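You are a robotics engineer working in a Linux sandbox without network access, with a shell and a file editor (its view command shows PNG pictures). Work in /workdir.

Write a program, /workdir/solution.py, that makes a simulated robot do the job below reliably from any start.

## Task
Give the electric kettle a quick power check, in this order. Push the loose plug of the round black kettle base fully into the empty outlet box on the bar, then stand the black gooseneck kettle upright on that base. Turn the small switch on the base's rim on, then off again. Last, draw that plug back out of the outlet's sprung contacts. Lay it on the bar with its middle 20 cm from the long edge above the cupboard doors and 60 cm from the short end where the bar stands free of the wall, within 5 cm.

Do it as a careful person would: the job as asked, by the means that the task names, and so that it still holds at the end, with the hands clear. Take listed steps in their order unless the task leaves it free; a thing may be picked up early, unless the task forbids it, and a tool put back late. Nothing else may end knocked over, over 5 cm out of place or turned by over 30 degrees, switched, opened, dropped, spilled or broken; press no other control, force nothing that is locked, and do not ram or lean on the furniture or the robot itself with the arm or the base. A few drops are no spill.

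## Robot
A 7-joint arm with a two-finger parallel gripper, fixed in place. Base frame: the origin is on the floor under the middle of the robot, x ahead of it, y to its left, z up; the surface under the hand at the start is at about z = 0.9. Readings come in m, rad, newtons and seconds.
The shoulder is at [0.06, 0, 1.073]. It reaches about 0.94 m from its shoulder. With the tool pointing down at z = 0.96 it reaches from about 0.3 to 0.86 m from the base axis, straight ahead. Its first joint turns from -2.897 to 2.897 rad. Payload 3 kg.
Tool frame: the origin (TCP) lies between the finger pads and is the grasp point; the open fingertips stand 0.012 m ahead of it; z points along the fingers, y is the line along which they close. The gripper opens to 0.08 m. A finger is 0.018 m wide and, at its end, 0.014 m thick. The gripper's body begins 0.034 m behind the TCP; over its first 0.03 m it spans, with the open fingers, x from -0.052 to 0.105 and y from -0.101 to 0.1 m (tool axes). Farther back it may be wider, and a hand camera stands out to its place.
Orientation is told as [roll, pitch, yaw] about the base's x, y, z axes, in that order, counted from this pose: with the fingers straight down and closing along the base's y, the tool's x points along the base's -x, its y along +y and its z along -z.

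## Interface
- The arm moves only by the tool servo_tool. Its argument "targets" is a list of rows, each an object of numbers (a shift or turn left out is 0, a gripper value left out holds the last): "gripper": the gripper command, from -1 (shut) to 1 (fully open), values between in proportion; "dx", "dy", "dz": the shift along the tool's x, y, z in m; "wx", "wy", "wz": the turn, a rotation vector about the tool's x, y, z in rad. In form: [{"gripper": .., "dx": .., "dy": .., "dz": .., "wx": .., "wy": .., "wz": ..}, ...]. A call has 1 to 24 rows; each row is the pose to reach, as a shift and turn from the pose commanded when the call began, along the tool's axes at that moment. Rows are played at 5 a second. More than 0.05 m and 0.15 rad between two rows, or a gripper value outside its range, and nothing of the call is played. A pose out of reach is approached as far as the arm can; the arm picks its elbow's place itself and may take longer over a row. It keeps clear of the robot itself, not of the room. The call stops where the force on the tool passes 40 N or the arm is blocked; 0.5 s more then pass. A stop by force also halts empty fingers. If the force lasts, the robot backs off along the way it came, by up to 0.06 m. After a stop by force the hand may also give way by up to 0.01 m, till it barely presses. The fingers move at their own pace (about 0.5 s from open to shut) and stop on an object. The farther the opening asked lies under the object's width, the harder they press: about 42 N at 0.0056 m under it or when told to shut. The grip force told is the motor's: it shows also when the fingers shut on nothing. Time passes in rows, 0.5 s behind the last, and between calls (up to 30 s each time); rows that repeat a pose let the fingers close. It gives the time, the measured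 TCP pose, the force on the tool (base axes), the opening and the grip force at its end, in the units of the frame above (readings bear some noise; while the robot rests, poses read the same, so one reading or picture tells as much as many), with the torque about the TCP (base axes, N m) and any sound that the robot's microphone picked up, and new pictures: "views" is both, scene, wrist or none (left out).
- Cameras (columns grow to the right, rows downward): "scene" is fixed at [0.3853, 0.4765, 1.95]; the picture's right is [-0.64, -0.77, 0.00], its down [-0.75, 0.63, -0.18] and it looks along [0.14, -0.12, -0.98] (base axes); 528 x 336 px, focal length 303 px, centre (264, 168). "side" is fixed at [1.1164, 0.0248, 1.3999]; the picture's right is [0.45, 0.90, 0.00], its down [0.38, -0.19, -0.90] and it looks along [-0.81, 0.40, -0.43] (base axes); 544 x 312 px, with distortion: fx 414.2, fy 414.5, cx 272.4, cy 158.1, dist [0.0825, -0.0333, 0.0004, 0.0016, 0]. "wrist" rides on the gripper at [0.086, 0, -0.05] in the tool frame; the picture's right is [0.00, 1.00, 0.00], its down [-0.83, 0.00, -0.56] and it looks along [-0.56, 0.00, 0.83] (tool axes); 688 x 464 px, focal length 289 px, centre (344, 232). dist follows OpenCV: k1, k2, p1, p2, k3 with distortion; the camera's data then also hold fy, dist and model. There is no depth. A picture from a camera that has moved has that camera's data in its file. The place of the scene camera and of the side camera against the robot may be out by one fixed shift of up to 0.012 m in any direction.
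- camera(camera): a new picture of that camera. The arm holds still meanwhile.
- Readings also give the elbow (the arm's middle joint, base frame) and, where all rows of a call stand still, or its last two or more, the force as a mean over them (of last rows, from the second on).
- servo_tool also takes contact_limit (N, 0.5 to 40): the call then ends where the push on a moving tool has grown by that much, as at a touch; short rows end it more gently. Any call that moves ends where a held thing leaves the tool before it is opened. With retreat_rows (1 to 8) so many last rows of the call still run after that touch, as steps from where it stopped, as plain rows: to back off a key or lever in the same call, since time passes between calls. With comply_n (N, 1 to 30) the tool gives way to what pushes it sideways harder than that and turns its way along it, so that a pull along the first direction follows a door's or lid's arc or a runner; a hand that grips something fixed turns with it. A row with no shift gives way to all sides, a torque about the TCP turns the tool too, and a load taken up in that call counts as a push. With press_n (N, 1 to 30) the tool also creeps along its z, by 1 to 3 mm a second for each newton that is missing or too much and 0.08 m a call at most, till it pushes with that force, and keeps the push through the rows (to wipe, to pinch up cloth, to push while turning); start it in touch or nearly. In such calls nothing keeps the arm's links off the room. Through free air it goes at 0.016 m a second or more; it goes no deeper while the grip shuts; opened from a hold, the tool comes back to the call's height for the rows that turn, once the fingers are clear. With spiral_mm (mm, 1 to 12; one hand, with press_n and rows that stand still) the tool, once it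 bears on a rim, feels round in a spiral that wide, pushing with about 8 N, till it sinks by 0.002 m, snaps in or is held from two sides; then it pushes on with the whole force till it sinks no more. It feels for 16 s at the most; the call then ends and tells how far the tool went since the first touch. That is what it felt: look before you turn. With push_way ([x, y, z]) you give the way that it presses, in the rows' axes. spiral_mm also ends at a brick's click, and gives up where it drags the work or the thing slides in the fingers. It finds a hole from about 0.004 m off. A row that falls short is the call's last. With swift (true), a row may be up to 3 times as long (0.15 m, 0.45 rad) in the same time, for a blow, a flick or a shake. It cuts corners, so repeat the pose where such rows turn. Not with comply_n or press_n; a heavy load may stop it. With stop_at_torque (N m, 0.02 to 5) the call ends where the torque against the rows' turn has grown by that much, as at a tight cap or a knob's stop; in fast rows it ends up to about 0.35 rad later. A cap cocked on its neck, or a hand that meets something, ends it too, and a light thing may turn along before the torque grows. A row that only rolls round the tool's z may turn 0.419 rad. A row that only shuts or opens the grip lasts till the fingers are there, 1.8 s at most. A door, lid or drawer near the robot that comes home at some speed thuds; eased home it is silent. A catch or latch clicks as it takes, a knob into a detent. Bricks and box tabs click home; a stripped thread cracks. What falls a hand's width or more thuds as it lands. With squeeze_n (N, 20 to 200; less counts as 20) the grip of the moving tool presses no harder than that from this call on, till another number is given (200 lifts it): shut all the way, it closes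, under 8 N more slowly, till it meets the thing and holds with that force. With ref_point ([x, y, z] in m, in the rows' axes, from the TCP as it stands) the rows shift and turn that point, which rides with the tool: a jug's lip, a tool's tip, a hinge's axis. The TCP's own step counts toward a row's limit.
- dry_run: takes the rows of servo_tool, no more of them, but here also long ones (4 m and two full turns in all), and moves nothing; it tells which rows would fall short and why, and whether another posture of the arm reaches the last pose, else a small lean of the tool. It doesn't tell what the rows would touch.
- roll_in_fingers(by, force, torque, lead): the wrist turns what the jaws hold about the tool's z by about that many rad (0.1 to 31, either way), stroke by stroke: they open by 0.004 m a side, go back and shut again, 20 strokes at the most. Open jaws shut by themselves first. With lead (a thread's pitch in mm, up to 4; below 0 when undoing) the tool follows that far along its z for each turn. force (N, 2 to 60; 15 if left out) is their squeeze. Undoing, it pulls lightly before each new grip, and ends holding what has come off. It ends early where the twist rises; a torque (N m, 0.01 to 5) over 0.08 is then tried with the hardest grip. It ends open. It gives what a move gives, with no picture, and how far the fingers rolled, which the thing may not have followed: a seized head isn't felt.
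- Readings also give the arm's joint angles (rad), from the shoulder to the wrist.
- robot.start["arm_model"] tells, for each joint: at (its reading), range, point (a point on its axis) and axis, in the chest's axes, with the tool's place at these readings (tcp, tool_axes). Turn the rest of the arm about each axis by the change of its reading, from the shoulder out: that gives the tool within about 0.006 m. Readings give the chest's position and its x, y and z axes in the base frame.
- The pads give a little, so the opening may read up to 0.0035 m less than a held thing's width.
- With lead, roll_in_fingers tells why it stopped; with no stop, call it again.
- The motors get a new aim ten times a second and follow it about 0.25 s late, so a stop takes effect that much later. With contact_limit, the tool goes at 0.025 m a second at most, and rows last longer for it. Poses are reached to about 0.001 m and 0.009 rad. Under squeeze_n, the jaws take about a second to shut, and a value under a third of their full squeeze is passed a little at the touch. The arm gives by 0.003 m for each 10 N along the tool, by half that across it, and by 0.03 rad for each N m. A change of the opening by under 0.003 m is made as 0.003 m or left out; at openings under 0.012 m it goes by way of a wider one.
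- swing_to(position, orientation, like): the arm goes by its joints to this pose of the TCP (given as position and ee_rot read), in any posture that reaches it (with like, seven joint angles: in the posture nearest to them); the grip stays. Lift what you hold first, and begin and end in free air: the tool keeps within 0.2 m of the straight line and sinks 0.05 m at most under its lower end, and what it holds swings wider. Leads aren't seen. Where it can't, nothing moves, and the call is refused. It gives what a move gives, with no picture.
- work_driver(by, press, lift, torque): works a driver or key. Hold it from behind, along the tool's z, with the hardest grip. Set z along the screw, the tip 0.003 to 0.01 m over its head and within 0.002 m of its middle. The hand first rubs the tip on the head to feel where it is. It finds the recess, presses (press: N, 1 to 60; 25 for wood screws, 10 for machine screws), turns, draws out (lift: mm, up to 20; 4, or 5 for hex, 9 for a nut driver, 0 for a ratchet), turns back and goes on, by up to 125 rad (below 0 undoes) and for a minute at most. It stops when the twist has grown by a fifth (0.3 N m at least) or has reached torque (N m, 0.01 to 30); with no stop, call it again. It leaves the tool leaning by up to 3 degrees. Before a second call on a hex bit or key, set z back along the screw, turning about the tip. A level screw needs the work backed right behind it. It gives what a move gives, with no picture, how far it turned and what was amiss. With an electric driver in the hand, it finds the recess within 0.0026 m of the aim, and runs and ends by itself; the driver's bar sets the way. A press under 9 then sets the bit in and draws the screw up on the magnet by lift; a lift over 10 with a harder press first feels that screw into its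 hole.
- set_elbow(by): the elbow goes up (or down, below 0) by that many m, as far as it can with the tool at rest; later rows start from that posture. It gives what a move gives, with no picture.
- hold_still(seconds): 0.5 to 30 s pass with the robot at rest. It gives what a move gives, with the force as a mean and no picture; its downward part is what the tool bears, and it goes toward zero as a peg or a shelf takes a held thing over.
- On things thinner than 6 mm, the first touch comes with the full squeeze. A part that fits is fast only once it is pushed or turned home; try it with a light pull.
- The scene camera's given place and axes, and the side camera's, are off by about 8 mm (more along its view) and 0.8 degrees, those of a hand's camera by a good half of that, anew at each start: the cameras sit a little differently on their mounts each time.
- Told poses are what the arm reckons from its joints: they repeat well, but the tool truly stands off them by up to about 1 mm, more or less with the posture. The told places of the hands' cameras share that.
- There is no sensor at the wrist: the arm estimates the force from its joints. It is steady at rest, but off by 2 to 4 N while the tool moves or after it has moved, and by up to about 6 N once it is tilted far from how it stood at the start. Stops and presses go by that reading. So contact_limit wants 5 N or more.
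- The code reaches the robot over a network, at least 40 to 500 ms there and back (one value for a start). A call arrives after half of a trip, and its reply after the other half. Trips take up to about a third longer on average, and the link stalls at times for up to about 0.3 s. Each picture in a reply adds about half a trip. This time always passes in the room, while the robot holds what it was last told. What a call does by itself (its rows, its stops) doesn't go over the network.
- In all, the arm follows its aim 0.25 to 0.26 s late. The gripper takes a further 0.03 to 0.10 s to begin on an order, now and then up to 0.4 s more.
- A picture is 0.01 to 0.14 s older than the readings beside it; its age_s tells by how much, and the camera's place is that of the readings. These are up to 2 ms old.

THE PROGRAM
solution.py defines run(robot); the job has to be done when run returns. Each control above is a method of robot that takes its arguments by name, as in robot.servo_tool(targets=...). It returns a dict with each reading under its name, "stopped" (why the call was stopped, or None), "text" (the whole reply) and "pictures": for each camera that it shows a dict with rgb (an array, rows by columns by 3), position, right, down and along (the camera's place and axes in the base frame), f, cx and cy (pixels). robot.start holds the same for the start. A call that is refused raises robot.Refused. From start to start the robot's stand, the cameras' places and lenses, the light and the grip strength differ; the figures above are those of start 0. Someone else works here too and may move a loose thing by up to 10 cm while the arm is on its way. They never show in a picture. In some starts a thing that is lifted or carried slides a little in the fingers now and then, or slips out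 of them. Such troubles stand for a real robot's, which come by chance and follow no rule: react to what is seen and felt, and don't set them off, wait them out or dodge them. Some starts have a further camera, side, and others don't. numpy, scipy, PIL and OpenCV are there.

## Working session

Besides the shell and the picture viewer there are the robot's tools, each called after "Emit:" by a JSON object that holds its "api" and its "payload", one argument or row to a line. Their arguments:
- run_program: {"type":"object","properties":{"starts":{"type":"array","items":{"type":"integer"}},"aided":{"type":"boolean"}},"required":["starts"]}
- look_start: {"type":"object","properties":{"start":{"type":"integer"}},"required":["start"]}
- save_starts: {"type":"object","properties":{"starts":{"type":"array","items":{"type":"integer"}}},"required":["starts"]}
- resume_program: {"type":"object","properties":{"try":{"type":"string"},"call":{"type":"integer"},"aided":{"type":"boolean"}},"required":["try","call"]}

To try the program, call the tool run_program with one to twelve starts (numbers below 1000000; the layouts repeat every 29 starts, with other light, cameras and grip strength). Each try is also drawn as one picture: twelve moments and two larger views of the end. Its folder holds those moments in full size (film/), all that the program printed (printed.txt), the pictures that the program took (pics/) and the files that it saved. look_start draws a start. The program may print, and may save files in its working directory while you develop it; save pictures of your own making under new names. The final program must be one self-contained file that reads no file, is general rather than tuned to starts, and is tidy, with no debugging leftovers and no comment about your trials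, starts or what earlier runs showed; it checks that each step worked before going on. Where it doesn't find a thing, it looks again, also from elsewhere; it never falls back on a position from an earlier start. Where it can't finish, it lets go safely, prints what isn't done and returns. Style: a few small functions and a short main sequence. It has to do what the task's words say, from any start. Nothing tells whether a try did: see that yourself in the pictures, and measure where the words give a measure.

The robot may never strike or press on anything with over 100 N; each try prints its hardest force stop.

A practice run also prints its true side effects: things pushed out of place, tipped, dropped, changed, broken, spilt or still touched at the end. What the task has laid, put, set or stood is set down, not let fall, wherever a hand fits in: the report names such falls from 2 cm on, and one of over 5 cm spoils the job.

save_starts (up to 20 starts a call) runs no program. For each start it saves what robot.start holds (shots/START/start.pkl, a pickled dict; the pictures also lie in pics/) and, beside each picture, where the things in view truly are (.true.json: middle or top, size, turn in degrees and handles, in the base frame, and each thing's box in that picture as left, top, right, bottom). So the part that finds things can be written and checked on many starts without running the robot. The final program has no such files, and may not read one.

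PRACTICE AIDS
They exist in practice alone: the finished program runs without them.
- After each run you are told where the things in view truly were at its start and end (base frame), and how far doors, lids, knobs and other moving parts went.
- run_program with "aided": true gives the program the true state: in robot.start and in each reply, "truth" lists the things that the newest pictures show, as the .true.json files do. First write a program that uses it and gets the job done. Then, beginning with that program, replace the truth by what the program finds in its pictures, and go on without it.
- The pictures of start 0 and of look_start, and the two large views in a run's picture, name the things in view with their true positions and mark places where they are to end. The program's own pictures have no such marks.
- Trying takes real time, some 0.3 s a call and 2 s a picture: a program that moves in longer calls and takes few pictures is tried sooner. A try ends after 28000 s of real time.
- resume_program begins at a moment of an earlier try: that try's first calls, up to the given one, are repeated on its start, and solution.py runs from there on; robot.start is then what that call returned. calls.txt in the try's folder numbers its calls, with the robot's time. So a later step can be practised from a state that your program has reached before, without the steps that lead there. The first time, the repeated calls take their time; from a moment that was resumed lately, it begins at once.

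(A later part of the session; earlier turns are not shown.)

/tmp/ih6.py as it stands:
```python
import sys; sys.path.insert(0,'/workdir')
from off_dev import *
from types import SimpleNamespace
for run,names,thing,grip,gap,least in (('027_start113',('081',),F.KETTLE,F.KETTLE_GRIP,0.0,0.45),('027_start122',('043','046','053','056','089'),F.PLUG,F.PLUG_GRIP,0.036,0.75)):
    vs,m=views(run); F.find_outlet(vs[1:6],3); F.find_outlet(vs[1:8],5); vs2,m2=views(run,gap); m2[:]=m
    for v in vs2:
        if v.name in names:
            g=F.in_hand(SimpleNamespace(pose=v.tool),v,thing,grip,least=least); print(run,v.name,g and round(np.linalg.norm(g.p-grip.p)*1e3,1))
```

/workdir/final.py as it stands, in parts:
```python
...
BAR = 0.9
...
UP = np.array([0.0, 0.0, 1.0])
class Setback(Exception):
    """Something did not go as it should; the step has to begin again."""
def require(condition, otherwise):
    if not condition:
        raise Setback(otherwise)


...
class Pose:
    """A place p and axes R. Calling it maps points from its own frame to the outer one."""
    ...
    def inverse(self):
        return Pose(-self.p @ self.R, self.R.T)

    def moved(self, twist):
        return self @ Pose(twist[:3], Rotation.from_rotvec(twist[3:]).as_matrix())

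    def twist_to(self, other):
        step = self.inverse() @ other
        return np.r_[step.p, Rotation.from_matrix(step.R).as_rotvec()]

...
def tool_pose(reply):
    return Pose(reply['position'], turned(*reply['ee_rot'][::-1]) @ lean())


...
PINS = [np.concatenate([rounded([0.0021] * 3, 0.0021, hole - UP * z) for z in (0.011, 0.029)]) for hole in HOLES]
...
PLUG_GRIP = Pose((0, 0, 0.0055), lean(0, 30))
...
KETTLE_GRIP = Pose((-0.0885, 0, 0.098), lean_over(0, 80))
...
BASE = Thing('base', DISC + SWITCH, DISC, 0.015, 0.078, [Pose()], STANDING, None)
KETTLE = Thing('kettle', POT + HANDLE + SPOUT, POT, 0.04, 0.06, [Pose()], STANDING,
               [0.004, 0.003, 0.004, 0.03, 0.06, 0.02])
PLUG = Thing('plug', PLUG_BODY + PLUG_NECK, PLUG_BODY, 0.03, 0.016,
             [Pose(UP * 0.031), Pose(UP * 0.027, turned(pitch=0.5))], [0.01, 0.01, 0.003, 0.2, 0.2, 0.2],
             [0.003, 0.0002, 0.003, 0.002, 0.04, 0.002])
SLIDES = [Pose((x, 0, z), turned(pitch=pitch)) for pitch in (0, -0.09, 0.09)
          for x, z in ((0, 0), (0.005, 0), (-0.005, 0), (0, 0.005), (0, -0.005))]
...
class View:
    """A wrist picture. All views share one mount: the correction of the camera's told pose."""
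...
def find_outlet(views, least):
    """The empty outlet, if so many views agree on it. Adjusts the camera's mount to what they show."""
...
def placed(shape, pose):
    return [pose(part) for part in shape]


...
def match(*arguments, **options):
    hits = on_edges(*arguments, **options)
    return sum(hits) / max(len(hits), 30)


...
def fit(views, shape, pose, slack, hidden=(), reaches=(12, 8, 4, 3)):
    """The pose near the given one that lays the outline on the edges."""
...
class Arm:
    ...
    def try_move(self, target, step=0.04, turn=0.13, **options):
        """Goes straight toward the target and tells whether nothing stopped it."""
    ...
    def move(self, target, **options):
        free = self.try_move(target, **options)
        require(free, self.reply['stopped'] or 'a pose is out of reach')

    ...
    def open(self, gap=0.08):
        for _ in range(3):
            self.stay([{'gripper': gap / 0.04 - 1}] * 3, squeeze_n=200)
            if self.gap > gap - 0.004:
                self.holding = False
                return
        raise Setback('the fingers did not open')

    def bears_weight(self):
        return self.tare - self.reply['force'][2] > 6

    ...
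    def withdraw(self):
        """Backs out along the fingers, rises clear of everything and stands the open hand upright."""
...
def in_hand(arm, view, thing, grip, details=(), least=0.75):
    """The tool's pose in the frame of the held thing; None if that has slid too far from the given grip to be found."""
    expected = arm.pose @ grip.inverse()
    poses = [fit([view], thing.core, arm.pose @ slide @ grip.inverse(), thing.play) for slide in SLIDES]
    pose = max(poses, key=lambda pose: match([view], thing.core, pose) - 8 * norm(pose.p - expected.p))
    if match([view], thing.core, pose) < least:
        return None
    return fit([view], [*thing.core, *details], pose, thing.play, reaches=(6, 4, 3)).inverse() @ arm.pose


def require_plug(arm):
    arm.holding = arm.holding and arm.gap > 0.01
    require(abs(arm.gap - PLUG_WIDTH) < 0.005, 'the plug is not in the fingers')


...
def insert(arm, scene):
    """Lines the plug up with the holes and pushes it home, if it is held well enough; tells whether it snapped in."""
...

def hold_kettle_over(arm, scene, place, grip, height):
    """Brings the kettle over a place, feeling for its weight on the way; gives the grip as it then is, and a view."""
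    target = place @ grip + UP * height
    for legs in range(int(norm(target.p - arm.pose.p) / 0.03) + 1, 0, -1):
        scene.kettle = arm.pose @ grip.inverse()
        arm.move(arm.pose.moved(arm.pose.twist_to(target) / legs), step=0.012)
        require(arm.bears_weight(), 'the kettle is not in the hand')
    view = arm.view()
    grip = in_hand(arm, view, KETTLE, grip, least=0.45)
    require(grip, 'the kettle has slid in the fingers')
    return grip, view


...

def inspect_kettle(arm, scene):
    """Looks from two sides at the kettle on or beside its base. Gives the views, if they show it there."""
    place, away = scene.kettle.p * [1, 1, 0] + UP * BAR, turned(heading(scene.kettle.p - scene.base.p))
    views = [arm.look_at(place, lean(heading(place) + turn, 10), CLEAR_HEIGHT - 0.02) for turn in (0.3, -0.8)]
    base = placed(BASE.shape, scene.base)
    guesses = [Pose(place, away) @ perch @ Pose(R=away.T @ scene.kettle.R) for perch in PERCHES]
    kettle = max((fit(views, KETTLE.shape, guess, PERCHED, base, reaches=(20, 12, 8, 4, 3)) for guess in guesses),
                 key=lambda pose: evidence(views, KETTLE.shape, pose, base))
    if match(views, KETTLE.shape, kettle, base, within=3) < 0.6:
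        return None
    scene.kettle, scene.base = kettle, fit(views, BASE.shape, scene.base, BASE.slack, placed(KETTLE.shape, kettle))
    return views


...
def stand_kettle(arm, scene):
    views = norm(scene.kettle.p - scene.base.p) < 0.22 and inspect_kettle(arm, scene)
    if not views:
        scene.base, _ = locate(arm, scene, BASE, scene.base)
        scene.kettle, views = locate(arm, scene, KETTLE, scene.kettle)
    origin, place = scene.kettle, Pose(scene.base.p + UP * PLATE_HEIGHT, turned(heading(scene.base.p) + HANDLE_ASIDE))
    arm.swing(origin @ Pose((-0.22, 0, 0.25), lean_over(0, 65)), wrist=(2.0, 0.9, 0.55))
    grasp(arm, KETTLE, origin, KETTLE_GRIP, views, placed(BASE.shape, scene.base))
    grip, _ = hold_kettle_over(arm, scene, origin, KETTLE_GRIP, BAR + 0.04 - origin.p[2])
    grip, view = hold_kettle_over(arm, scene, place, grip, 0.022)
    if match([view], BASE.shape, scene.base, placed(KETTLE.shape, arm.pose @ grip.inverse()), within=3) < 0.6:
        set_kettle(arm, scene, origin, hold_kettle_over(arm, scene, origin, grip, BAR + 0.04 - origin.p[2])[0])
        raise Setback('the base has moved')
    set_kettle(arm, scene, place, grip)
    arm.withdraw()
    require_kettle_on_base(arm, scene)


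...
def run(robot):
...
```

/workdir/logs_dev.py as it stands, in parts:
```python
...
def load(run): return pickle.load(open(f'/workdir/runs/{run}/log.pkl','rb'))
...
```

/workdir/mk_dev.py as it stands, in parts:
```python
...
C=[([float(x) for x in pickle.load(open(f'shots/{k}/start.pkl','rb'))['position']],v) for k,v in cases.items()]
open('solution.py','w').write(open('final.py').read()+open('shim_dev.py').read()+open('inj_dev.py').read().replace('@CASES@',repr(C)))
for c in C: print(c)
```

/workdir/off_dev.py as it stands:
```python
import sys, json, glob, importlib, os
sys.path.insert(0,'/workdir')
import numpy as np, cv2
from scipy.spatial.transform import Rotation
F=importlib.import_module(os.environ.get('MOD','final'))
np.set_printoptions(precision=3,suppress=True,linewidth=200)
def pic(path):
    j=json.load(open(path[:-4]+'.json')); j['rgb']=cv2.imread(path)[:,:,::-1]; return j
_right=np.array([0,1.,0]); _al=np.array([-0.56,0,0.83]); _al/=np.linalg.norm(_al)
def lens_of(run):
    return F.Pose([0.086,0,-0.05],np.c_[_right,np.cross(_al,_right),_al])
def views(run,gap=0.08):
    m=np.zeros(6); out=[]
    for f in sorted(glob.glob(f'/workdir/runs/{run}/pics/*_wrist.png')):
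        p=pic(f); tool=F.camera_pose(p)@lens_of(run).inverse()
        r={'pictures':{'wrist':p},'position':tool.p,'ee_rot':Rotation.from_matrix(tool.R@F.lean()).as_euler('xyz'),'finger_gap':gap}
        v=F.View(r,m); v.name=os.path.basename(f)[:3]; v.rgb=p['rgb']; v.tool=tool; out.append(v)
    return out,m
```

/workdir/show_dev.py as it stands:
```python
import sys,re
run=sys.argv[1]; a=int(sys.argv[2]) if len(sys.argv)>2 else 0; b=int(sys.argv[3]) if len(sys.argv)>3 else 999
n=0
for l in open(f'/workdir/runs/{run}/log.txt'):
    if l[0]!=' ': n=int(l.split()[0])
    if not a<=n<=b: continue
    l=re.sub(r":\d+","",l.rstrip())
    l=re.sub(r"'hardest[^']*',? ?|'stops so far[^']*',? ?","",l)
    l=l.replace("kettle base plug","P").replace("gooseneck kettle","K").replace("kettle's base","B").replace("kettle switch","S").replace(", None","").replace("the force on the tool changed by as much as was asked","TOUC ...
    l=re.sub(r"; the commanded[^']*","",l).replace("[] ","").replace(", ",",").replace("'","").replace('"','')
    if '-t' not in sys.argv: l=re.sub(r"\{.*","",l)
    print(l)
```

```bash
cd /workdir && python show_dev.py 035_start32 26 96 -t | sed -e 's/q \[[^]]*\]//' -e 's/,K:.*//' -e 's/plug_in\///' | grep -v "withdraw\|locate" | cut -c1-220
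```

```text
26 71.5 take_plug/grasp2 [0.6495,0.2804,0.9465] [0.004,-0.497,1.562] F [-0.6,-1.2,-0.5] 0.064 
27 72.2 take_plug/grasp2 [0.6495,0.2804,0.9466] [0.004,-0.499,1.562] F [-0.6,-1.3,-0.5] 0.064  {P: ([0.65,0.28,0.921],180.0,1)
28 73.9 take_plug/grasp2 [0.6496,0.2804,0.9466] [0.004,-0.498,1.562] F [-0.6,-0.6,0.3] 0.0355 
29 75.2 take_plug/move [0.6494,0.2805,0.9711] [0.004,-0.498,1.562] F [0.4,-0.2,-2.9] 0.0355 
30 78.8 carry_plug/move [0.625,0.3098,0.9761] [0.007,0.0,2.354] F [2.5,-1.3,-0.2] 0.0355 
31 83.4 carry_plug/move [0.6957,0.3389,0.9628] [-0.006,1.046,3.135] F [0.2,0.4,1.7] 0.0355 
32 84.1 insert/view [0.6957,0.3389,0.9627] [-0.006,1.046,3.133] F [0.1,0.4,1.8] 0.0355  {P: ([0.72,0.339,0.962],-90.0,89)
   in_hand plug None
33 85.9 insert/view [0.6957,0.3389,0.9627] [-0.006,1.046,3.133] F [0.1,0.3,1.7] 0.0355  {P: ([0.72,0.339,0.962],-90.0,89)
   in_hand plug None
34 91.7 lay_plug/carry_plug [0.6246,0.3085,0.9753] [-0.002,0.002,2.358] F [2.0,-0.2,-0.5] 0.0355 
35 95.3 lay_plug/carry_plug [0.6501,0.2795,0.9573] [-0.005,-0.555,1.569] F [0.2,0.1,-2.1] 0.0355 
36 97.1 lay_plug/try_move [0.6495,0.2801,0.9466] [-0.005,-0.555,1.569] F [-0.3,0.0,0.6] 0.0355 [stopped in row 6: TOUCH] 
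37 98.5 lay_plug/open [0.6495,0.2801,0.9466] [-0.005,-0.555,1.569] F [0.5,0.5,0.4] 0.0605 
46 113.2 take_plug/open [0.5662,0.1921,1.1597] [-0.002,-0.05,0.805] F [-0.4,1.3,0.4] 0.064 
47 115.4 take_plug/swing [0.6633,0.2615,1.1698] [-0.002,-0.176,1.904] F [-0.7,-0.5,-0.4] 0.064 
48 122.5 take_plug/grasp2 [0.6597,0.2663,1.0121] [0.068,-0.271,1.869] F [0.3,0.5,0.3] 0.064 
49 123.3 take_plug/grasp2 [0.6596,0.2663,1.0122] [0.068,-0.271,1.869] F [0.3,0.5,0.4] 0.064  {P: ([0.65,0.282,0.921],-162.0,15)
50 127.5 take_plug/grasp2 [0.6483,0.2841,0.934] [0.005,-0.241,1.876] F [2.5,0.4,0.6] 0.064 
51 128.3 take_plug/grasp2 [0.6484,0.284,0.9343] [0.005,-0.241,1.876] F [2.4,0.4,0.6] 0.064  {P: ([0.65,0.282,0.921],-162.0,15)
52 130.1 take_plug/grasp2 [0.6482,0.2844,0.9344] [0.002,-0.232,1.878] F [1.2,-0.2,-0.1] 0.036 
53 131.5 take_plug/move [0.6484,0.2844,0.959] [0.002,-0.232,1.878] F [-0.3,-0.8,-2.9] 0.036 
54 134.3 carry_plug/move [0.6249,0.3121,0.9766] [-0.002,-0.002,2.512] F [3.0,-1.9,-1.3] 0.036 
55 138.6 carry_plug/move [0.6954,0.3384,0.9615] [0.005,1.044,-3.141] F [-0.4,-0.3,1.8] 0.036 
56 139.4 insert/view [0.6955,0.3383,0.9615] [0.004,1.042,3.142] F [-0.4,-0.2,1.9] 0.036  {P: ([0.709,0.339,0.961],-90.0,89)
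   in_hand plug [ 1.4  0.1 -0.8] [ 0.1 -5.3 -0. ] 1.0
57 141.7 insert/move [0.72,0.3405,0.9629] [-0.005,0.958,3.138] F [-0.3,1.2,0.6] 0.036 
58 142.4 insert/view [0.72,0.3405,0.963] [-0.005,0.958,3.138] F [-0.4,1.2,0.5] 0.036  {P: ([0.734,0.341,0.961],-90.0,84)
   in_hand plug [ 2.   0.1 -0.6] [ 0.2 -2.6 -0.1] 1.0
59 144.4 insert/move [0.724,0.3382,0.9638] [0.0,1.003,-3.133] F [-0.9,1.7,1.4] 0.036 
60 146.2 insert/try_move [0.7313,0.3401,0.9637] [-0.003,1.0,3.14] F [-2.1,0.0,1.6] 0.036 
61 148.3 insert/try_move [0.7397,0.3397,0.9647] [-0.002,1.005,3.14] F [-5.3,-0.8,3.8] 0.036 [stopped in row 8: TOUCH] 
62 151.1 insert/move [0.7024,0.3398,0.9637] [-0.002,1.005,3.138] F [1.4,0.0,2.3] 0.036 
63 151.9 insert/view [0.7024,0.3398,0.9637] [-0.002,1.005,3.14] F [1.3,0.0,2.4] 0.036  {P: ([0.716,0.34,0.962],-90.0,86)
   in_hand plug [ 1.5  0.1 -1. ] [ 0.1 -5.4 -0. ] 1.0
64 154.0 insert/move [0.72,0.3392,0.9637] [0.0,0.954,-3.135] F [-0.9,1.1,2.2] 0.036 
65 154.8 insert/view [0.7199,0.3392,0.9638] [0.002,0.954,-3.135] F [-0.9,1.2,2.1] 0.036  {P: ([0.733,0.34,0.961],-90.0,83)
   in_hand plug [ 1.9  0.5 -0.6] [ 0.1 -4.1  0. ] 1.0
66 156.6 insert/move [0.7235,0.3395,0.9632] [-0.003,0.972,3.136] F [-0.9,1.4,1.2] 0.036 
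67 158.4 insert/try_move [0.731,0.3391,0.9641] [0.0,0.983,-3.134] F [-2.8,1.3,1.6] 0.036 
68 160.5 insert/try_move [0.7375,0.3395,0.9653] [-0.002,0.981,-3.14] F [-4.0,-0.5,1.1] 0.036 [stopped in row 8: TOUCH] 
69 163.2 insert/move [0.7024,0.3395,0.9646] [-0.002,0.978,-3.14] F [2.7,0.7,-0.1] 0.036 
70 167.6 lay_plug/carry_plug [0.6247,0.3119,0.9757] [0.005,0.0,2.362] F [1.9,-1.2,-1.0] 0.036 
71 171.2 lay_plug/carry_plug [0.6482,0.2831,0.9579] [-0.007,-0.56,1.574] F [-0.5,1.0,-1.5] 0.036 
72 173.6 lay_plug/try_move [0.6489,0.2838,0.9372] [-0.007,-0.562,1.574] F [0.0,-0.9,1.8] 0.036 [stopped in row 9: TOUCH] 
73 174.9 lay_plug/open [0.649,0.2838,0.9372] [0.002,-0.557,1.569] F [-0.7,0.3,0.4] 0.0601 
82 190.9 take_plug/open [0.566,0.1958,1.1596] [0.004,-0.049,0.813] F [-0.5,1.2,-0.2] 0.064 
83 193.2 take_plug/swing [0.6692,0.2592,1.1699] [0.002,-0.169,1.965] F [0.1,0.0,0.1] 0.064 
84 200.3 take_plug/grasp2 [0.6662,0.2644,1.0113] [0.054,-0.271,1.934] F [0.5,-0.5,1.1] 0.064 
85 201.1 take_plug/grasp2 [0.6663,0.2644,1.0115] [0.054,-0.271,1.934] F [0.3,-0.5,1.1] 0.064  {P: ([0.655,0.278,0.921],-159.0,16)
86 205.2 take_plug/grasp2 [0.6531,0.2809,0.9349] [0.001,-0.246,1.939] F [0.5,-0.6,0.2] 0.064 
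87 205.9 take_plug/grasp2 [0.6532,0.2809,0.935] [0.001,-0.246,1.939] F [0.5,-0.6,0.1] 0.064  {P: ([0.655,0.278,0.921],-159.0,16)
88 207.5 take_plug/grasp2 [0.6532,0.2809,0.935] [0.001,-0.246,1.939] F [0.4,-0.5,0.1] 0.036 
89 208.9 take_plug/move [0.654,0.2809,0.9594] [0.001,-0.244,1.939] F [0.1,0.2,-2.0] 0.036 
90 211.7 carry_plug/move [0.6245,0.3099,0.9762] [0.0,0.003,2.541] F [0.6,-1.4,-1.3] 0.036 
91 216.0 carry_plug/move [0.6951,0.3399,0.9608] [0.0,1.044,-3.136] F [-0.9,-0.3,1.5] 0.036 
92 216.8 insert/view [0.6951,0.3399,0.961] [-0.002,1.044,-3.138] F [-0.8,-0.3,1.5] 0.036  {P: ([0.709,0.34,0.96],-90.0,89)
   in_hand plug [ 1.5  0.1 -0.1] [ 0.1 -0.6 -0. ] 1.0
93 219.0 insert/move [0.7207,0.339,0.9627] [-0.002,1.038,-3.14] F [-0.2,0.0,0.9] 0.036 
94 219.8 insert/view [0.7207,0.339,0.9628] [-0.002,1.038,-3.14] F [-0.3,0.2,0.9] 0.036  {P: ([0.735,0.34,0.962],-90.0,89)
   in_hand plug [ 1.6  0.  -0.1] [ 0.1  0.2 -0. ] 1.0
95 221.6 insert/move [0.7234,0.3401,0.9627] [0.002,1.049,3.14] F [-1.2,1.4,2.1] 0.036 
96 223.3 insert/try_move [0.7323,0.3391,0.9629] [0.0,1.043,-3.136] F [-1.6,3.5,1.4] 0.036 
```

```bash
cd /workdir && python - <<'EOF'
s=open('final.py').read()
old=s[s.index("    expected = arm.pose @ grip.inverse()\n"):s.index('def require_plug')]
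new='''    expected = arm.pose @ grip.inverse()
    poses = [fit([view], thing.core, arm.pose @ slide @ grip.inverse(), thing.play) for slide in SLIDES]
    scores = np.array([match([view], thing.core, pose) - 8 * norm(pose.p - expected.p) for pose in poses])
    pose = poses[np.argmax(scores > scores.max() - 0.05)]
    if match([view], thing.core, pose) < least:
        return None
    return fit([view], [*thing.core, *details], pose, thing.play, reaches=(6, 4, 3)).inverse() @ arm.pose


'''
s=s.replace(old,new)
a=s.index('def hold_kettle_over'); b=s.index('def inspect_kettle')
s=s[:a]+'''def hold_kettle(arm, pose, grip):
    """Brings the held kettle to a pose in the air; gives the grip as it then is, and the view that shows it."""
    arm.move(pose @ grip, step=0.012)
    view = arm.view()
    grip = in_hand(arm, view, KETTLE, KETTLE_GRIP, least=0.45)
    require(grip and arm.bears_weight(), 'the kettle has slipped in the fingers')
    return grip, view


def carry_kettle(arm, scene, place, grip):
    """Lifts the kettle and takes it over a place in short legs, so that a slip is seen before it drags."""
    origin, path = scene.kettle, scene.kettle.twist_to(place)
    for share in np.linspace(0, 1, int(norm(path[:3]) / 0.03) + 2):
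        scene.kettle = origin.moved(path * share)
        grip, view = hold_kettle(arm, Pose([*scene.kettle.p[:2], BAR + 0.04], scene.kettle.R), grip)
    return grip, view


def set_kettle(arm, place, grip):
    """Lowers the held kettle until the place bears it, and lets go."""
    grip, _ = hold_kettle(arm, place + UP * 0.012, grip)
    arm.move(place @ grip + UP * 0.008, step=0.005)
    arm.try_move(place @ grip + UP * -0.008, step=0.002, contact_limit=8)
    arm.open()


'''+s[b:]
a=s.index('    grip, _ = hold_kettle_over(arm, scene, origin, KETTLE_GRIP'); b=s.index('    arm.withdraw()\n    require_kettle_on_base')
s=s[:a]+'''    grip, view = carry_kettle(arm, scene, place, KETTLE_GRIP)
    if match([view], BASE.shape, scene.base, placed(KETTLE.shape, arm.pose @ grip.inverse()), within=3) < 0.6:
        set_kettle(arm, origin, carry_kettle(arm, scene, origin, grip)[0])
        raise Setback('the base has moved')
    set_kettle(arm, place, grip)
'''+s[b:]
open('final.py','w').write(s)
EOF
cat > /tmp/ih7.py <<'EOF'
exec(open('/tmp/ih3.py').read().split('def raw')[0])
import good2_dev as O
def one(run):
    log=pickle.load(open(run+'/log.pkl','rb')); mount=np.zeros(6)
    def V(e): return View({**e[1],'pictures':e[2]},mount)
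    sv=[V(e) for e in log if e[2] and e[0].startswith('survey')]
    try: find_outlet(sv[:5],3); find_outlet(sv,5)
    except Exception: return []
    pics=[e for e in log if e[2] and 'insert' in e[0]]; out=[]; prev=None
    for e in pics:
        T=[t for t in e[1].get('truth',[]) if t['name']=='kettle base plug']
        v=V(e); arm=SimpleNamespace(pose=tool_pose(e[1])); line=int(e[0].split('/')[1].split(':')[1])
        first = prev is None or line<=prev[0]
        if first: find_outlet([*sv,v],5)
        gs=[f(arm,v,PLUG,PLUG_GRIP) if first else f(arm,v,PLUG,g or PLUG_GRIP,PINS) for f,g in zip((in_hand,O.in_hand),prev[1] if prev else (0,0))]
        prev=(line,gs)
        if T and gs[0]:
            tl=[np.degrees(np.arccos(abs((arm.pose@g.inverse()).R[2,2]))) for g in gs]
            out.append((run[-11:],first,tl[0]-T[0]['tilt'],tl[1]-T[0]['tilt']))
    return out
runs=[r for r in sorted(glob.glob('/workdir/runs/0[23][3568]_*')) if os.path.exists(r+'/log.pkl')]
with Pool(4) as p: res=sum(p.map(one,runs),[])
for f in (True,False):
    a=np.abs([r[2:] for r in res if r[1]==f]); print('first' if f else 'second',len(a),'tilt error new',np.median(a[:,0]).round(1),np.sort(a[:,0])[-5:].round(1),'old',np.median(a[:,1]).round(1),np.sort(a[:,1])[-5:].round(1))
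print([(r[0],r[1],round(r[2],1)) for r in res if abs(r[2])>2.5])
EOF
OMP_NUM_THREADS=1 python /tmp/ih7.py; OMP_NUM_THREADS=1 python /tmp/ih5.py; python /tmp/ih6.py
```

```text
first 35 tilt error new 1.2 [ 2.3  2.4  2.9  4.7 12.8] old 1.2 [ 2.3  2.4  2.9  4.7 12.8]
second 35 tilt error new 1.8 [ 3.8  3.8  5.2  6.2 11.7] old 1.8 [ 3.8  3.8  5.2  6.2 11.7]
[('023_start23', False, np.float64(-5.2)), ('025_start20', False, np.float64(-3.8)), ('025_start21', True, np.float64(12.8)), ('025_start21', False, np.float64(11.7)), ('025_start22', True, np.float64(-2.9)), ('025_start26', False, np.float64(-2.8)), ('025_start30', True, np.float64(4.7)), ('025_start30', False, np.float64(2.7)), ('28_start122', False, np.float64(-3.8)), ('035_start31', False, np.float64(-6.2)), ('035_start32', False, np.float64(3.1)), ('035_start32', False, np.float64(3.1)), ('035_start33', False, np.float64(-3.7))]
plug slide 0 Counter({'go': 23, 'regrip': 2})
plug slide 6 Counter({'go': 22, 'regrip': 3})
plug slide 9 Counter({'regrip': 24, 'go': 1})
plug slide 12 Counter({'regrip': 25})
plug slide 16 Counter({'regrip': 25})
plug slide 20 Counter({'regrip': 25})
['025_start21', '025_start30']
kettle slide 0 n 75 rejected 0 median err 1.8 worst [3.6 3.9 4.1 5.9]
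kettle slide 12 n 75 rejected 2 median err 1.8 worst [3.6 3.6 3.9 4.1]
kettle slide 20 n 75 rejected 10 median err 1.8 worst [3.3 3.6 3.8 4. ]
kettle slide old 0 n 75 rejected 0 median err 1.8 worst [3.6 3.9 4.1 5.9]
027_start113 081 None
027_start122 043 None
027_start122 046 None
027_start122 053 None
027_start122 056 10.0
027_start122 089 2.8
```

```bash
cd /workdir && cat > /tmp/push.py <<'EOF'
import pickle,glob,os,numpy as np,sys
sys.path.insert(0,'/workdir')
from final import *
rows=[]
for run in sorted(glob.glob('/workdir/runs/0[23][3568]_*')):
    if not os.path.exists(run+'/log.pkl'): continue
    log=pickle.load(open(run+'/log.pkl','rb'))
    ins=[(i,e) for i,e in enumerate(log) if 'insert' in e[0]]
    for j,(i,e) in enumerate(ins):
        if e[2] and j+3<len(ins) and not ins[j+1][1][2] and not ins[j+2][1][2] and not ins[j+3][1][2]:
            T=[t for t in e[1].get('truth',[]) if t['name']=='kettle base plug']
            if not T: continue
            a,b,c=e[1],ins[j+1][1][1],ins[j+3][1][1]
            pa,pb=[np.degrees(np.arccos(-tool_pose(r).R[2,2])) for r in (a,b)]
            rows.append((round(pb-60,1),run[-11:],'view pitch %.1f'%(pa-60),'true tilt then',T[0]['tilt'],'z %.4f'%b['position'][2],'snap' in c['text'],(c['stopped'] or '')[:30]))
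for r in sorted(rows): print(*r)
EOF
python /tmp/push.py
```

```text
-4.3 035_start32 view pitch -5.3 true tilt then 83 z 0.9632 False stopped in row 8: the force on
-2.6 023_start22 view pitch -2.0 true tilt then 88 z 0.9624 True 
-2.5 035_start32 view pitch -5.1 true tilt then 84 z 0.9638 False stopped in row 8: the force on
-2.0 025_start22 view pitch -1.6 true tilt then 89 z 0.9623 True stopped in row 3: it sank and 
-1.6 023_start23 view pitch 0.4 true tilt then 93 z 0.9605 True 
-1.4 035_start37 view pitch -0.8 true tilt then 90 z 0.9629 True 
-1.3 026_start27 view pitch -0.2 true tilt then 91 z 0.9620 True 
-1.1 023_start26 view pitch -0.0 true tilt then 91 z 0.9611 True 
-1.1 28_start113 view pitch 0.1 true tilt then 91 z 0.9603 True 
-1.0 025_start27 view pitch -0.4 true tilt then 90 z 0.9617 True 
-1.0 026_start33 view pitch 0.2 true tilt then 91 z 0.9620 True stopped in row 10: the force o
-1.0 035_start34 view pitch -0.1 true tilt then 91 z 0.9619 True 
-0.9 025_start28 view pitch 0.2 true tilt then 91 z 0.9627 True 
-0.8 025_start26 view pitch 0.7 true tilt then 91 z 0.9618 True 
-0.8 035_start33 view pitch 0.8 true tilt then 92 z 0.9619 True stopped in row 10: the force o
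-0.8 28_start122 view pitch 0.8 true tilt then 92 z 0.9612 True stopped in row 10: the force o
-0.7 023_start19 view pitch 0.1 true tilt then 90 z 0.9623 True stopped in row 10: the force o
-0.7 023_start20 view pitch 0.4 true tilt then 91 z 0.9618 True 
-0.7 026_start34 view pitch 0.2 true tilt then 90 z 0.9627 True 
-0.5 025_start29 view pitch 0.3 true tilt then 91 z 0.9615 True stopped in row 10: the force o
-0.5 026_start37 view pitch -0.1 true tilt then 90 z 0.9623 True stopped in row 10: the force o
-0.4 023_start25 view pitch -0.1 true tilt then 90 z 0.9634 True 
-0.3 023_start24 view pitch 0.4 true tilt then 90 z 0.9622 True 
-0.2 025_start20 view pitch 1.4 true tilt then 92 z 0.9620 True 
-0.2 035_start36 view pitch 0.4 true tilt then 91 z 0.9622 True 
-0.1 025_start21 view pitch 0.6 true tilt then 91 z 0.9605 True 
-0.1 026_start36 view pitch -0.0 true tilt then 90 z 0.9612 True 
-0.0 025_start30 view pitch 0.2 true tilt then 90 z 0.9607 False stopped in row 3: it sank and 
0.1 035_start32 view pitch -0.5 true tilt then 89 z 0.9627 True stopped in row 10: the force o
0.3 025_start21 view pitch -0.1 true tilt then 89 z 0.9603 False 
0.3 026_start31 view pitch -0.0 true tilt then 90 z 0.9613 True 
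0.7 026_start32 view pitch -0.3 true tilt then 89 z 0.9629 True 
0.8 035_start31 view pitch 3.7 true tilt then 93 z 0.9624 True 
1.0 025_start21 view pitch 1.1 true tilt then 78 z 0.9643 False stopped in row 7: the force on
1.0 026_start35 view pitch 0.2 true tilt then 89 z 0.9636 True 
1.0 035_start35 view pitch -0.2 true tilt then 89 z 0.9636 True 
1.8 025_start30 view pitch 0.7 true tilt then 86 z 0.9630 True stopped in row 3: it sank and 
```

```bash
cd /workdir && wc -l final.py && cat final.py | sed -n 1,330p
```

```text
824 final.py
"""Power check of a kettle: plug in, kettle on its base, switch on and off, unplug, lay the plug down.

All things are found with the wrist camera: the outlet by its two holes, which also calibrate that camera,
and the black things by fitting the outlines of simple solid models to their silhouettes.
"""
import itertools
from collections import namedtuple
from types import SimpleNamespace

import cv2
import numpy as np
from numpy.linalg import norm
from scipy.ndimage import map_coordinates, maximum_filter1d
from scipy.optimize import least_squares
from scipy.spatial.transform import Rotation

BAR = 0.9
SURVEY_HEIGHT, CLEAR_HEIGHT = 1.37, 1.2
FROM_LONG_EDGE, FROM_SHORT_END = 0.2, 0.6
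ATTEMPTS = 5
# The tool's azimuth, radius, yaw and lean for each view of the overview.
SURVEY = [(1.0, 0.45, 1.0, -12), (0.5, 0.4, 0.3, -5), (0.0, 0.42, -0.1, -15), (-0.45, 0.45, -0.9, -15),
          (0.35, 0.55, 1.2, -10)]
UP = np.array([0.0, 0.0, 1.0])


class Setback(Exception):
    """Something did not go as it should; the step has to begin again."""


def require(condition, otherwise):
    if not condition:
        raise Setback(otherwise)


# Geometry

class Pose:
    """A place p and axes R. Calling it maps points from its own frame to the outer one."""

    def __init__(self, p=(0, 0, 0), R=np.eye(3)):
        self.p, self.R = np.array(p, float), R

    def __call__(self, points):
        return np.asarray(points) @ self.R.T + self.p

    def __matmul__(self, other):
        return Pose(self(other.p), self.R @ other.R)

    def __add__(self, shift):
        return Pose(self.p + shift, self.R)

    def inverse(self):
        return Pose(-self.p @ self.R, self.R.T)

    def moved(self, twist):
        return self @ Pose(twist[:3], Rotation.from_rotvec(twist[3:]).as_matrix())

    def twist_to(self, other):
        step = self.inverse() @ other
        return np.r_[step.p, Rotation.from_matrix(step.R).as_rotvec()]

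    def backed(self, distance):
        return self + self.R[:, 2] * -distance


def turned(yaw=0.0, pitch=0.0, roll=0.0):
    return Rotation.from_euler('xyz', [roll, pitch, yaw]).as_matrix()


def heading(vector):
    return np.arctan2(vector[1], vector[0])


def way(yaw):
    return np.array([np.cos(yaw), np.sin(yaw), 0.0])


def lean(yaw=0.0, degrees=0.0):
    """Tool axes: the fingers point down and lean toward yaw, with the camera on the lower side."""
    return turned(yaw, -np.radians(degrees)) @ np.diag([-1.0, 1.0, -1.0])


def lean_over(yaw, degrees):
    """The same with the camera on the upper side."""
    return lean(yaw + np.pi, -degrees)


def tool_pose(reply):
    return Pose(reply['position'], turned(*reply['ee_rot'][::-1]) @ lean())


def camera_pose(picture):
    return Pose(picture['position'], np.c_[picture['right'], picture['down'], picture['along']])


# Shapes: lists of convex parts, each a cloud of points

def box(x, y, z):
    return np.array(list(itertools.product(x, y, z)))


def rounded(half, radius, middle=(0, 0, 0)):
    ball = np.array([turned(a, b)[:, 0] for a in np.arange(16) * np.pi / 8 for b in np.arange(-4, 5) * np.pi / 8])
    return middle + ball * radius + np.sign(ball.round(6) + 1e-9) * (np.array(half) - radius)


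def lathe(*profile):
    ring = np.array([way(a) for a in np.arange(48) * np.pi / 24])
    return np.concatenate([ring * radius + UP * z for radius, z in profile])


def tube(*knots):
    balls = [rounded([radius] * 3, radius, (x, 0, z)) for x, z, radius in knots]
    return [np.r_[a, b] for a, b in zip(balls, balls[1:])]


FINGER = [box((-0.012, 0.012), (-0.002, 0.018), (-0.009, 0.014)),
          np.r_[box((-0.012, 0.012), (0.003, 0.018), [0]), box((-0.014, 0.014), (0.01, 0.032), [-0.04])]]
HAND_RADIUS, TURNING_ROOM = 0.11, 0.14

# Outlet: the origin is between the holes, x points out of the face.
HOLE_HEIGHT, HOLE_SPACING, BOX_WIDTH = 0.062, 0.019, 0.086
HOLES = box([0], (-HOLE_SPACING / 2, HOLE_SPACING / 2), [0])
SEAT = Pose((0.013, 0, 0), turned(pitch=np.pi / 2))
PULL_GRIP = Pose((0.016, 0, 0.011), lean_over(np.pi, 15))

# Plug: the origin is the middle of the body, x points to the cord, the pins point along -z.
PLUG_BODY = [rounded((0.020, 0.018, 0.012), 0.0066)]
PLUG_NECK = tube((0.018, 0.002, 0.0056), (0.029, 0.002, 0.0056))
PINS = [np.concatenate([rounded([0.0021] * 3, 0.0021, hole - UP * z) for z in (0.011, 0.029)]) for hole in HOLES]
PLUG_WIDTH, PIN_LENGTH, CORD_LENGTH = 0.036, 0.019, 0.36
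PLUG_GRIP = Pose((0, 0, 0.0055), lean(0, 30))

# Base: the origin is on the bar under its middle, x points to the switch.
DISC = [lathe((0.082, 0.001), (0.083, 0.022))]
SWITCH = [box((0.075, 0.1175), (-0.029, 0.029), (0.0, 0.0095)),
          box((0.088, 0.126), (-0.0125, 0.0125), (0.0225, 0.0265))]
PLATE_HEIGHT = 0.018
SWITCH_TOUCH = Pose((0.118, 0, 0.0424), lean(np.pi, 30))
SWITCH_GRIP = Pose((0.117, 0, 0.0285), lean(np.pi, 32))
SWITCH_HINGE, SWITCH_THROW = Pose((0.092, 0, 0.025)), np.radians(15)

# Kettle: the origin is the middle of its foot, x points to the spout.
BELLY = [(0.070, 0.002), (0.0708, 0.02), (0.0695, 0.031), (0.0662, 0.044), (0.0573, 0.074), (0.0477, 0.104),
         (0.0441, 0.129), (0.0419, 0.149)]
POT = [lathe(*BELLY[:4]), *(lathe(*BELLY[i:i + 2]) for i in range(3, 7)),
       lathe((0.043, 0.146), (0.043, 0.152), (0.01, 0.159)), lathe((0.0141, 0.165), (0.0141, 0.174))]
HANDLE = tube((-0.115, 0.042, 0.010), (-0.112, 0.088, 0.0124), (-0.103, 0.124, 0.010))
SPOUT = tube((0.090, 0.03, 0.005), (0.101, 0.089, 0.0045), (0.1095, 0.132, 0.004), (0.134, 0.133, 0.0035))
KETTLE_GRIP = Pose((-0.0885, 0, 0.098), lean_over(0, 80))
HANDLE_ASIDE = 0.62  # rad off the line to the robot: room for the wrist, and the switch stays free
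# How it may stand near the base, with x pointing away from that: on it, beside it or leaning on its rim.
PERCHES = [Pose((x, 0, z), turned(pitch=tilt)) for x in (0, -0.02, 0.02)
           for z, tilt in ((PLATE_HEIGHT, 0), (0, 0), (0.012, 0.17), (0.018, 0.27))]
PERCHED = [0.01, 0.01, 0.003, 0.05, 0.05, 0.1]

# core: the part that is fitted first; waist, radius: the height and size of its dark patch as seen from above;
# rests: how it can lie on the bar; slack, play: how freely it shifts and turns there and between the fingers.
Thing = namedtuple('Thing', 'name shape core waist radius rests slack play')
STANDING = [0.01, 0.01, 0.0005, 0, 0, 0.2]
BASE = Thing('base', DISC + SWITCH, DISC, 0.015, 0.078, [Pose()], STANDING, None)
KETTLE = Thing('kettle', POT + HANDLE + SPOUT, POT, 0.04, 0.06, [Pose()], STANDING,
               [0.004, 0.003, 0.004, 0.03, 0.06, 0.02])
PLUG = Thing('plug', PLUG_BODY + PLUG_NECK, PLUG_BODY, 0.03, 0.016,
             [Pose(UP * 0.031), Pose(UP * 0.027, turned(pitch=0.5))], [0.01, 0.01, 0.003, 0.2, 0.2, 0.2],
             [0.003, 0.0002, 0.003, 0.002, 0.04, 0.002])
SLIDES = [Pose((x, 0, z), turned(pitch=pitch)) for pitch in (0, -0.09, 0.09)
          for x, z in ((0, 0), (0.005, 0), (-0.005, 0), (0, 0.005), (0, -0.005))]


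# Seeing

class View:
    """A wrist picture. All views share one mount: the correction of the camera's told pose."""

    def __init__(self, reply, mount):
        picture = reply['pictures']['wrist']
        self.mount, self.told = mount, camera_pose(picture)
        self.focal, self.centre = picture['f'], np.array([picture['cx'], picture['cy']]) - 0.5
        self.grey = cv2.GaussianBlur(picture['rgb'].mean(2).astype(np.float32), (0, 0), 0.7) + 4
        tool, half = tool_pose(reply), reply['finger_gap'] / 2
        self.clear = 1 - self.cover([tool((part + [0, half, 0]) * [1, side, 1]) for part in FINGER for side in (-1, 1)])

    def camera(self):
        return self.told.moved(self.mount)

    def project(self, points):
        seen = self.camera().inverse()(points)
        return seen[..., :2] / np.maximum(seen[..., 2:], 5e-3) * self.focal + self.centre

    def on_level(self, pixels, z):
        camera = self.camera()
        rays = np.c_[(pixels - self.centre) / self.focal, np.ones(len(pixels))] @ camera.R.T
        return camera.p + rays * (z - camera.p[2]) / np.minimum(rays[:, 2:], -1e-3)

    def cover(self, parts):
        mask = np.zeros(self.grey.shape, np.float32)
        for part in parts:
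            cv2.fillConvexPoly(mask, cv2.convexHull(self.project(part).round().astype(np.int32)), 1)
        return mask


def sample(image, pixels):
    return map_coordinates(image, [pixels[..., 1], pixels[..., 0]], order=1)


def dark_dots(view):
    """Pixel centres of the dark dots on a light ground that could be an outlet's holes."""
    around = cv2.morphologyEx(view.grey, cv2.MORPH_CLOSE, np.ones((19, 19)))
    depth = (1 - view.grey / around) * (around > 0.6 * np.percentile(view.grey, 80)) * view.clear
    depth -= np.clip(0.08 / (view.told.p[2] - BAR - HOLE_HEIGHT), 0.17, 0.4)
    _, labels, stats, centres = cv2.connectedComponentsWithStats((depth > 0).astype(np.uint8))
    distance = norm(view.on_level(centres, BAR + HOLE_HEIGHT) - view.camera().p, axis=1)
    size = stats[:, 2:4].max(1) * distance / view.focal
    dots = []
    for label in np.flatnonzero((size > 0.002) & (size < 0.013)):
        rows, columns = np.nonzero(labels == label)
        dots.append(np.average([columns, rows], axis=1, weights=depth[rows, columns]))
    return np.reshape(dots, (-1, 2))


def hole_pairs(view):
    """Pairs of dots spaced like the holes, each with the outlet's pose that it stands for."""
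    dots = dark_dots(view)
    places = view.on_level(dots, BAR + HOLE_HEIGHT)
    for i, j in itertools.permutations(range(len(dots)), 2):
        span = places[j] - places[i]
        if abs(norm(span) - HOLE_SPACING) < 0.003 and np.cross(span, UP) @ (view.told.p - places[i]) > 0:
            yield dots[[i, j]], Pose(places[[i, j]].mean(0), turned(heading(span) - np.pi / 2))


def sightings_of(outlet, pairs):
    def distance(pair):
        return norm(outlet.twist_to(pair[1]) / ([0.03] * 3 + [0.35] * 3))

    nearest = {view: min(found, key=distance) for view, found in pairs.items() if found}
    return {view: pair[0] for view, pair in nearest.items() if distance(pair) < 1}


def find_outlet(views, least):
    """The empty outlet, if so many views agree on it. Adjusts the camera's mount to what they show."""
    pairs = {view: list(hole_pairs(view)) for view in views}
    guesses = [pair[1] for view in views[::-1] for pair in pairs[view]]
    guess = max(guesses, key=lambda pose: len(sightings_of(pose, pairs)), default=None)
    sightings, mount = sightings_of(guess, pairs), views[0].mount
    require(len(sightings) >= least, 'the empty outlet was not found')

    def misfit(x):
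        mount[:] = x[:6]
        holes = Pose(x[6:9], turned(x[9]))(HOLES)
        errors = [(view.project(holes) - dots).ravel() for view, dots in sightings.items()]
        return np.concatenate(errors + [x[:6] * 40, [(x[8] - BAR - HOLE_HEIGHT) * 400]])

    x = np.r_[mount, guess.p, heading(guess.R[:, 0])]
    for scale in (5, 0.7):
        x = least_squares(misfit, x, loss='cauchy', f_scale=scale, x_scale=0.01).x
    mount[:] = x[:6]
    return Pose(x[6:9], turned(x[9]))


def placed(shape, pose):
    return [pose(part) for part in shape]


def outline(view, parts, hidden):
    """Points on the parts' silhouette that nothing hides, with their outward normals in the picture."""
    points, normals = [], []
    for part in parts:
        pixels = view.project(part)
        loop = cv2.convexHull(pixels.astype(np.float32), returnPoints=False)[:, 0]
        loop = np.r_[loop, loop[0]]
        sides = np.diff(pixels[loop], axis=0)
        lengths = norm(sides, axis=1) + 1e-9
        ends = np.cumsum(lengths)
        along = np.arange(0, ends[-1], max(2.5, ends[-1] / 200))
        side = np.searchsorted(ends, along)
        back = ((ends[side] - along) / lengths[side])[:, None]
        points.append(part[loop[side]] * back + part[loop[side + 1]] * (1 - back))
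        normals.append(sides[side, ::-1] * [1, -1] / lengths[side, None])
    points, normals = np.concatenate(points), np.concatenate(normals)
    keep = sample(view.clear * (1 - view.cover([*parts, *hidden])), view.project(points) + 2 * normals) > 0.7
    return points[keep], normals[keep]


def edges(view, parts, reach, hidden):
    """For each outline point, the dark-to-light edge within reach (pixels), and whether it is a clear one."""
    points, normals = outline(view, parts, hidden)
    steps = np.arange(-reach - 2, reach + 2.1, 0.5)
    pixels = view.project(points)
    profiles = sample(view.grey, pixels[:, None] + steps[:, None] * normals[:, None]) + 1
    rise = np.log(profiles[:, 8:] / profiles[:, :-8])
    best = np.argmax(rise * (1 - 0.4 * np.abs(steps[4:-4]) / reach), axis=1)
    window = np.take_along_axis(profiles, best[:, None] + np.arange(9), axis=1)
    slope = np.maximum(np.diff(window), 0) ** 2 + 1e-9
    offsets = steps[best] + 0.25 + 0.5 * (slope * np.arange(8)).sum(1) / slope.sum(1)
    return points, normals, pixels + offsets[:, None] * normals, window[:, -1] > 1.15 * window[:, 0]


def on_edges(views, shape, pose, hidden=(), within=1.5):
    """For each point of the outline, whether it lies on an edge."""
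    hits = []
    for view in views:
        points, _, found, clear = edges(view, placed(shape, pose), 2 * within, hidden)
        hits.extend(clear & (norm(found - view.project(points), axis=1) < within))
    return hits


def match(*arguments, **options):
    hits = on_edges(*arguments, **options)
    return sum(hits) / max(len(hits), 30)


def evidence(*arguments, **options):
    """Hits less misses: unlike their share, this doesn't favour a turn that hides a handle or a spout."""
    hits = on_edges(*arguments, **options)
    return 2 * sum(hits) - len(hits)


def fit(views, shape, pose, slack, hidden=(), reaches=(12, 8, 4, 3)):
    """The pose near the given one that lays the outline on the edges."""
    x = np.zeros(6)
    for reach in reaches:
        now = pose.moved(x * slack)
        marks = [edges(view, placed(shape, now), reach, hidden) for view in views]

        def misfit(x):
            move = pose.moved(x * slack) @ now.inverse()
            errors = np.concatenate([((view.project(move(points)) - found) * normals).sum(1) * clear
                                     for view, (points, normals, found, clear) in zip(views, marks)])
```

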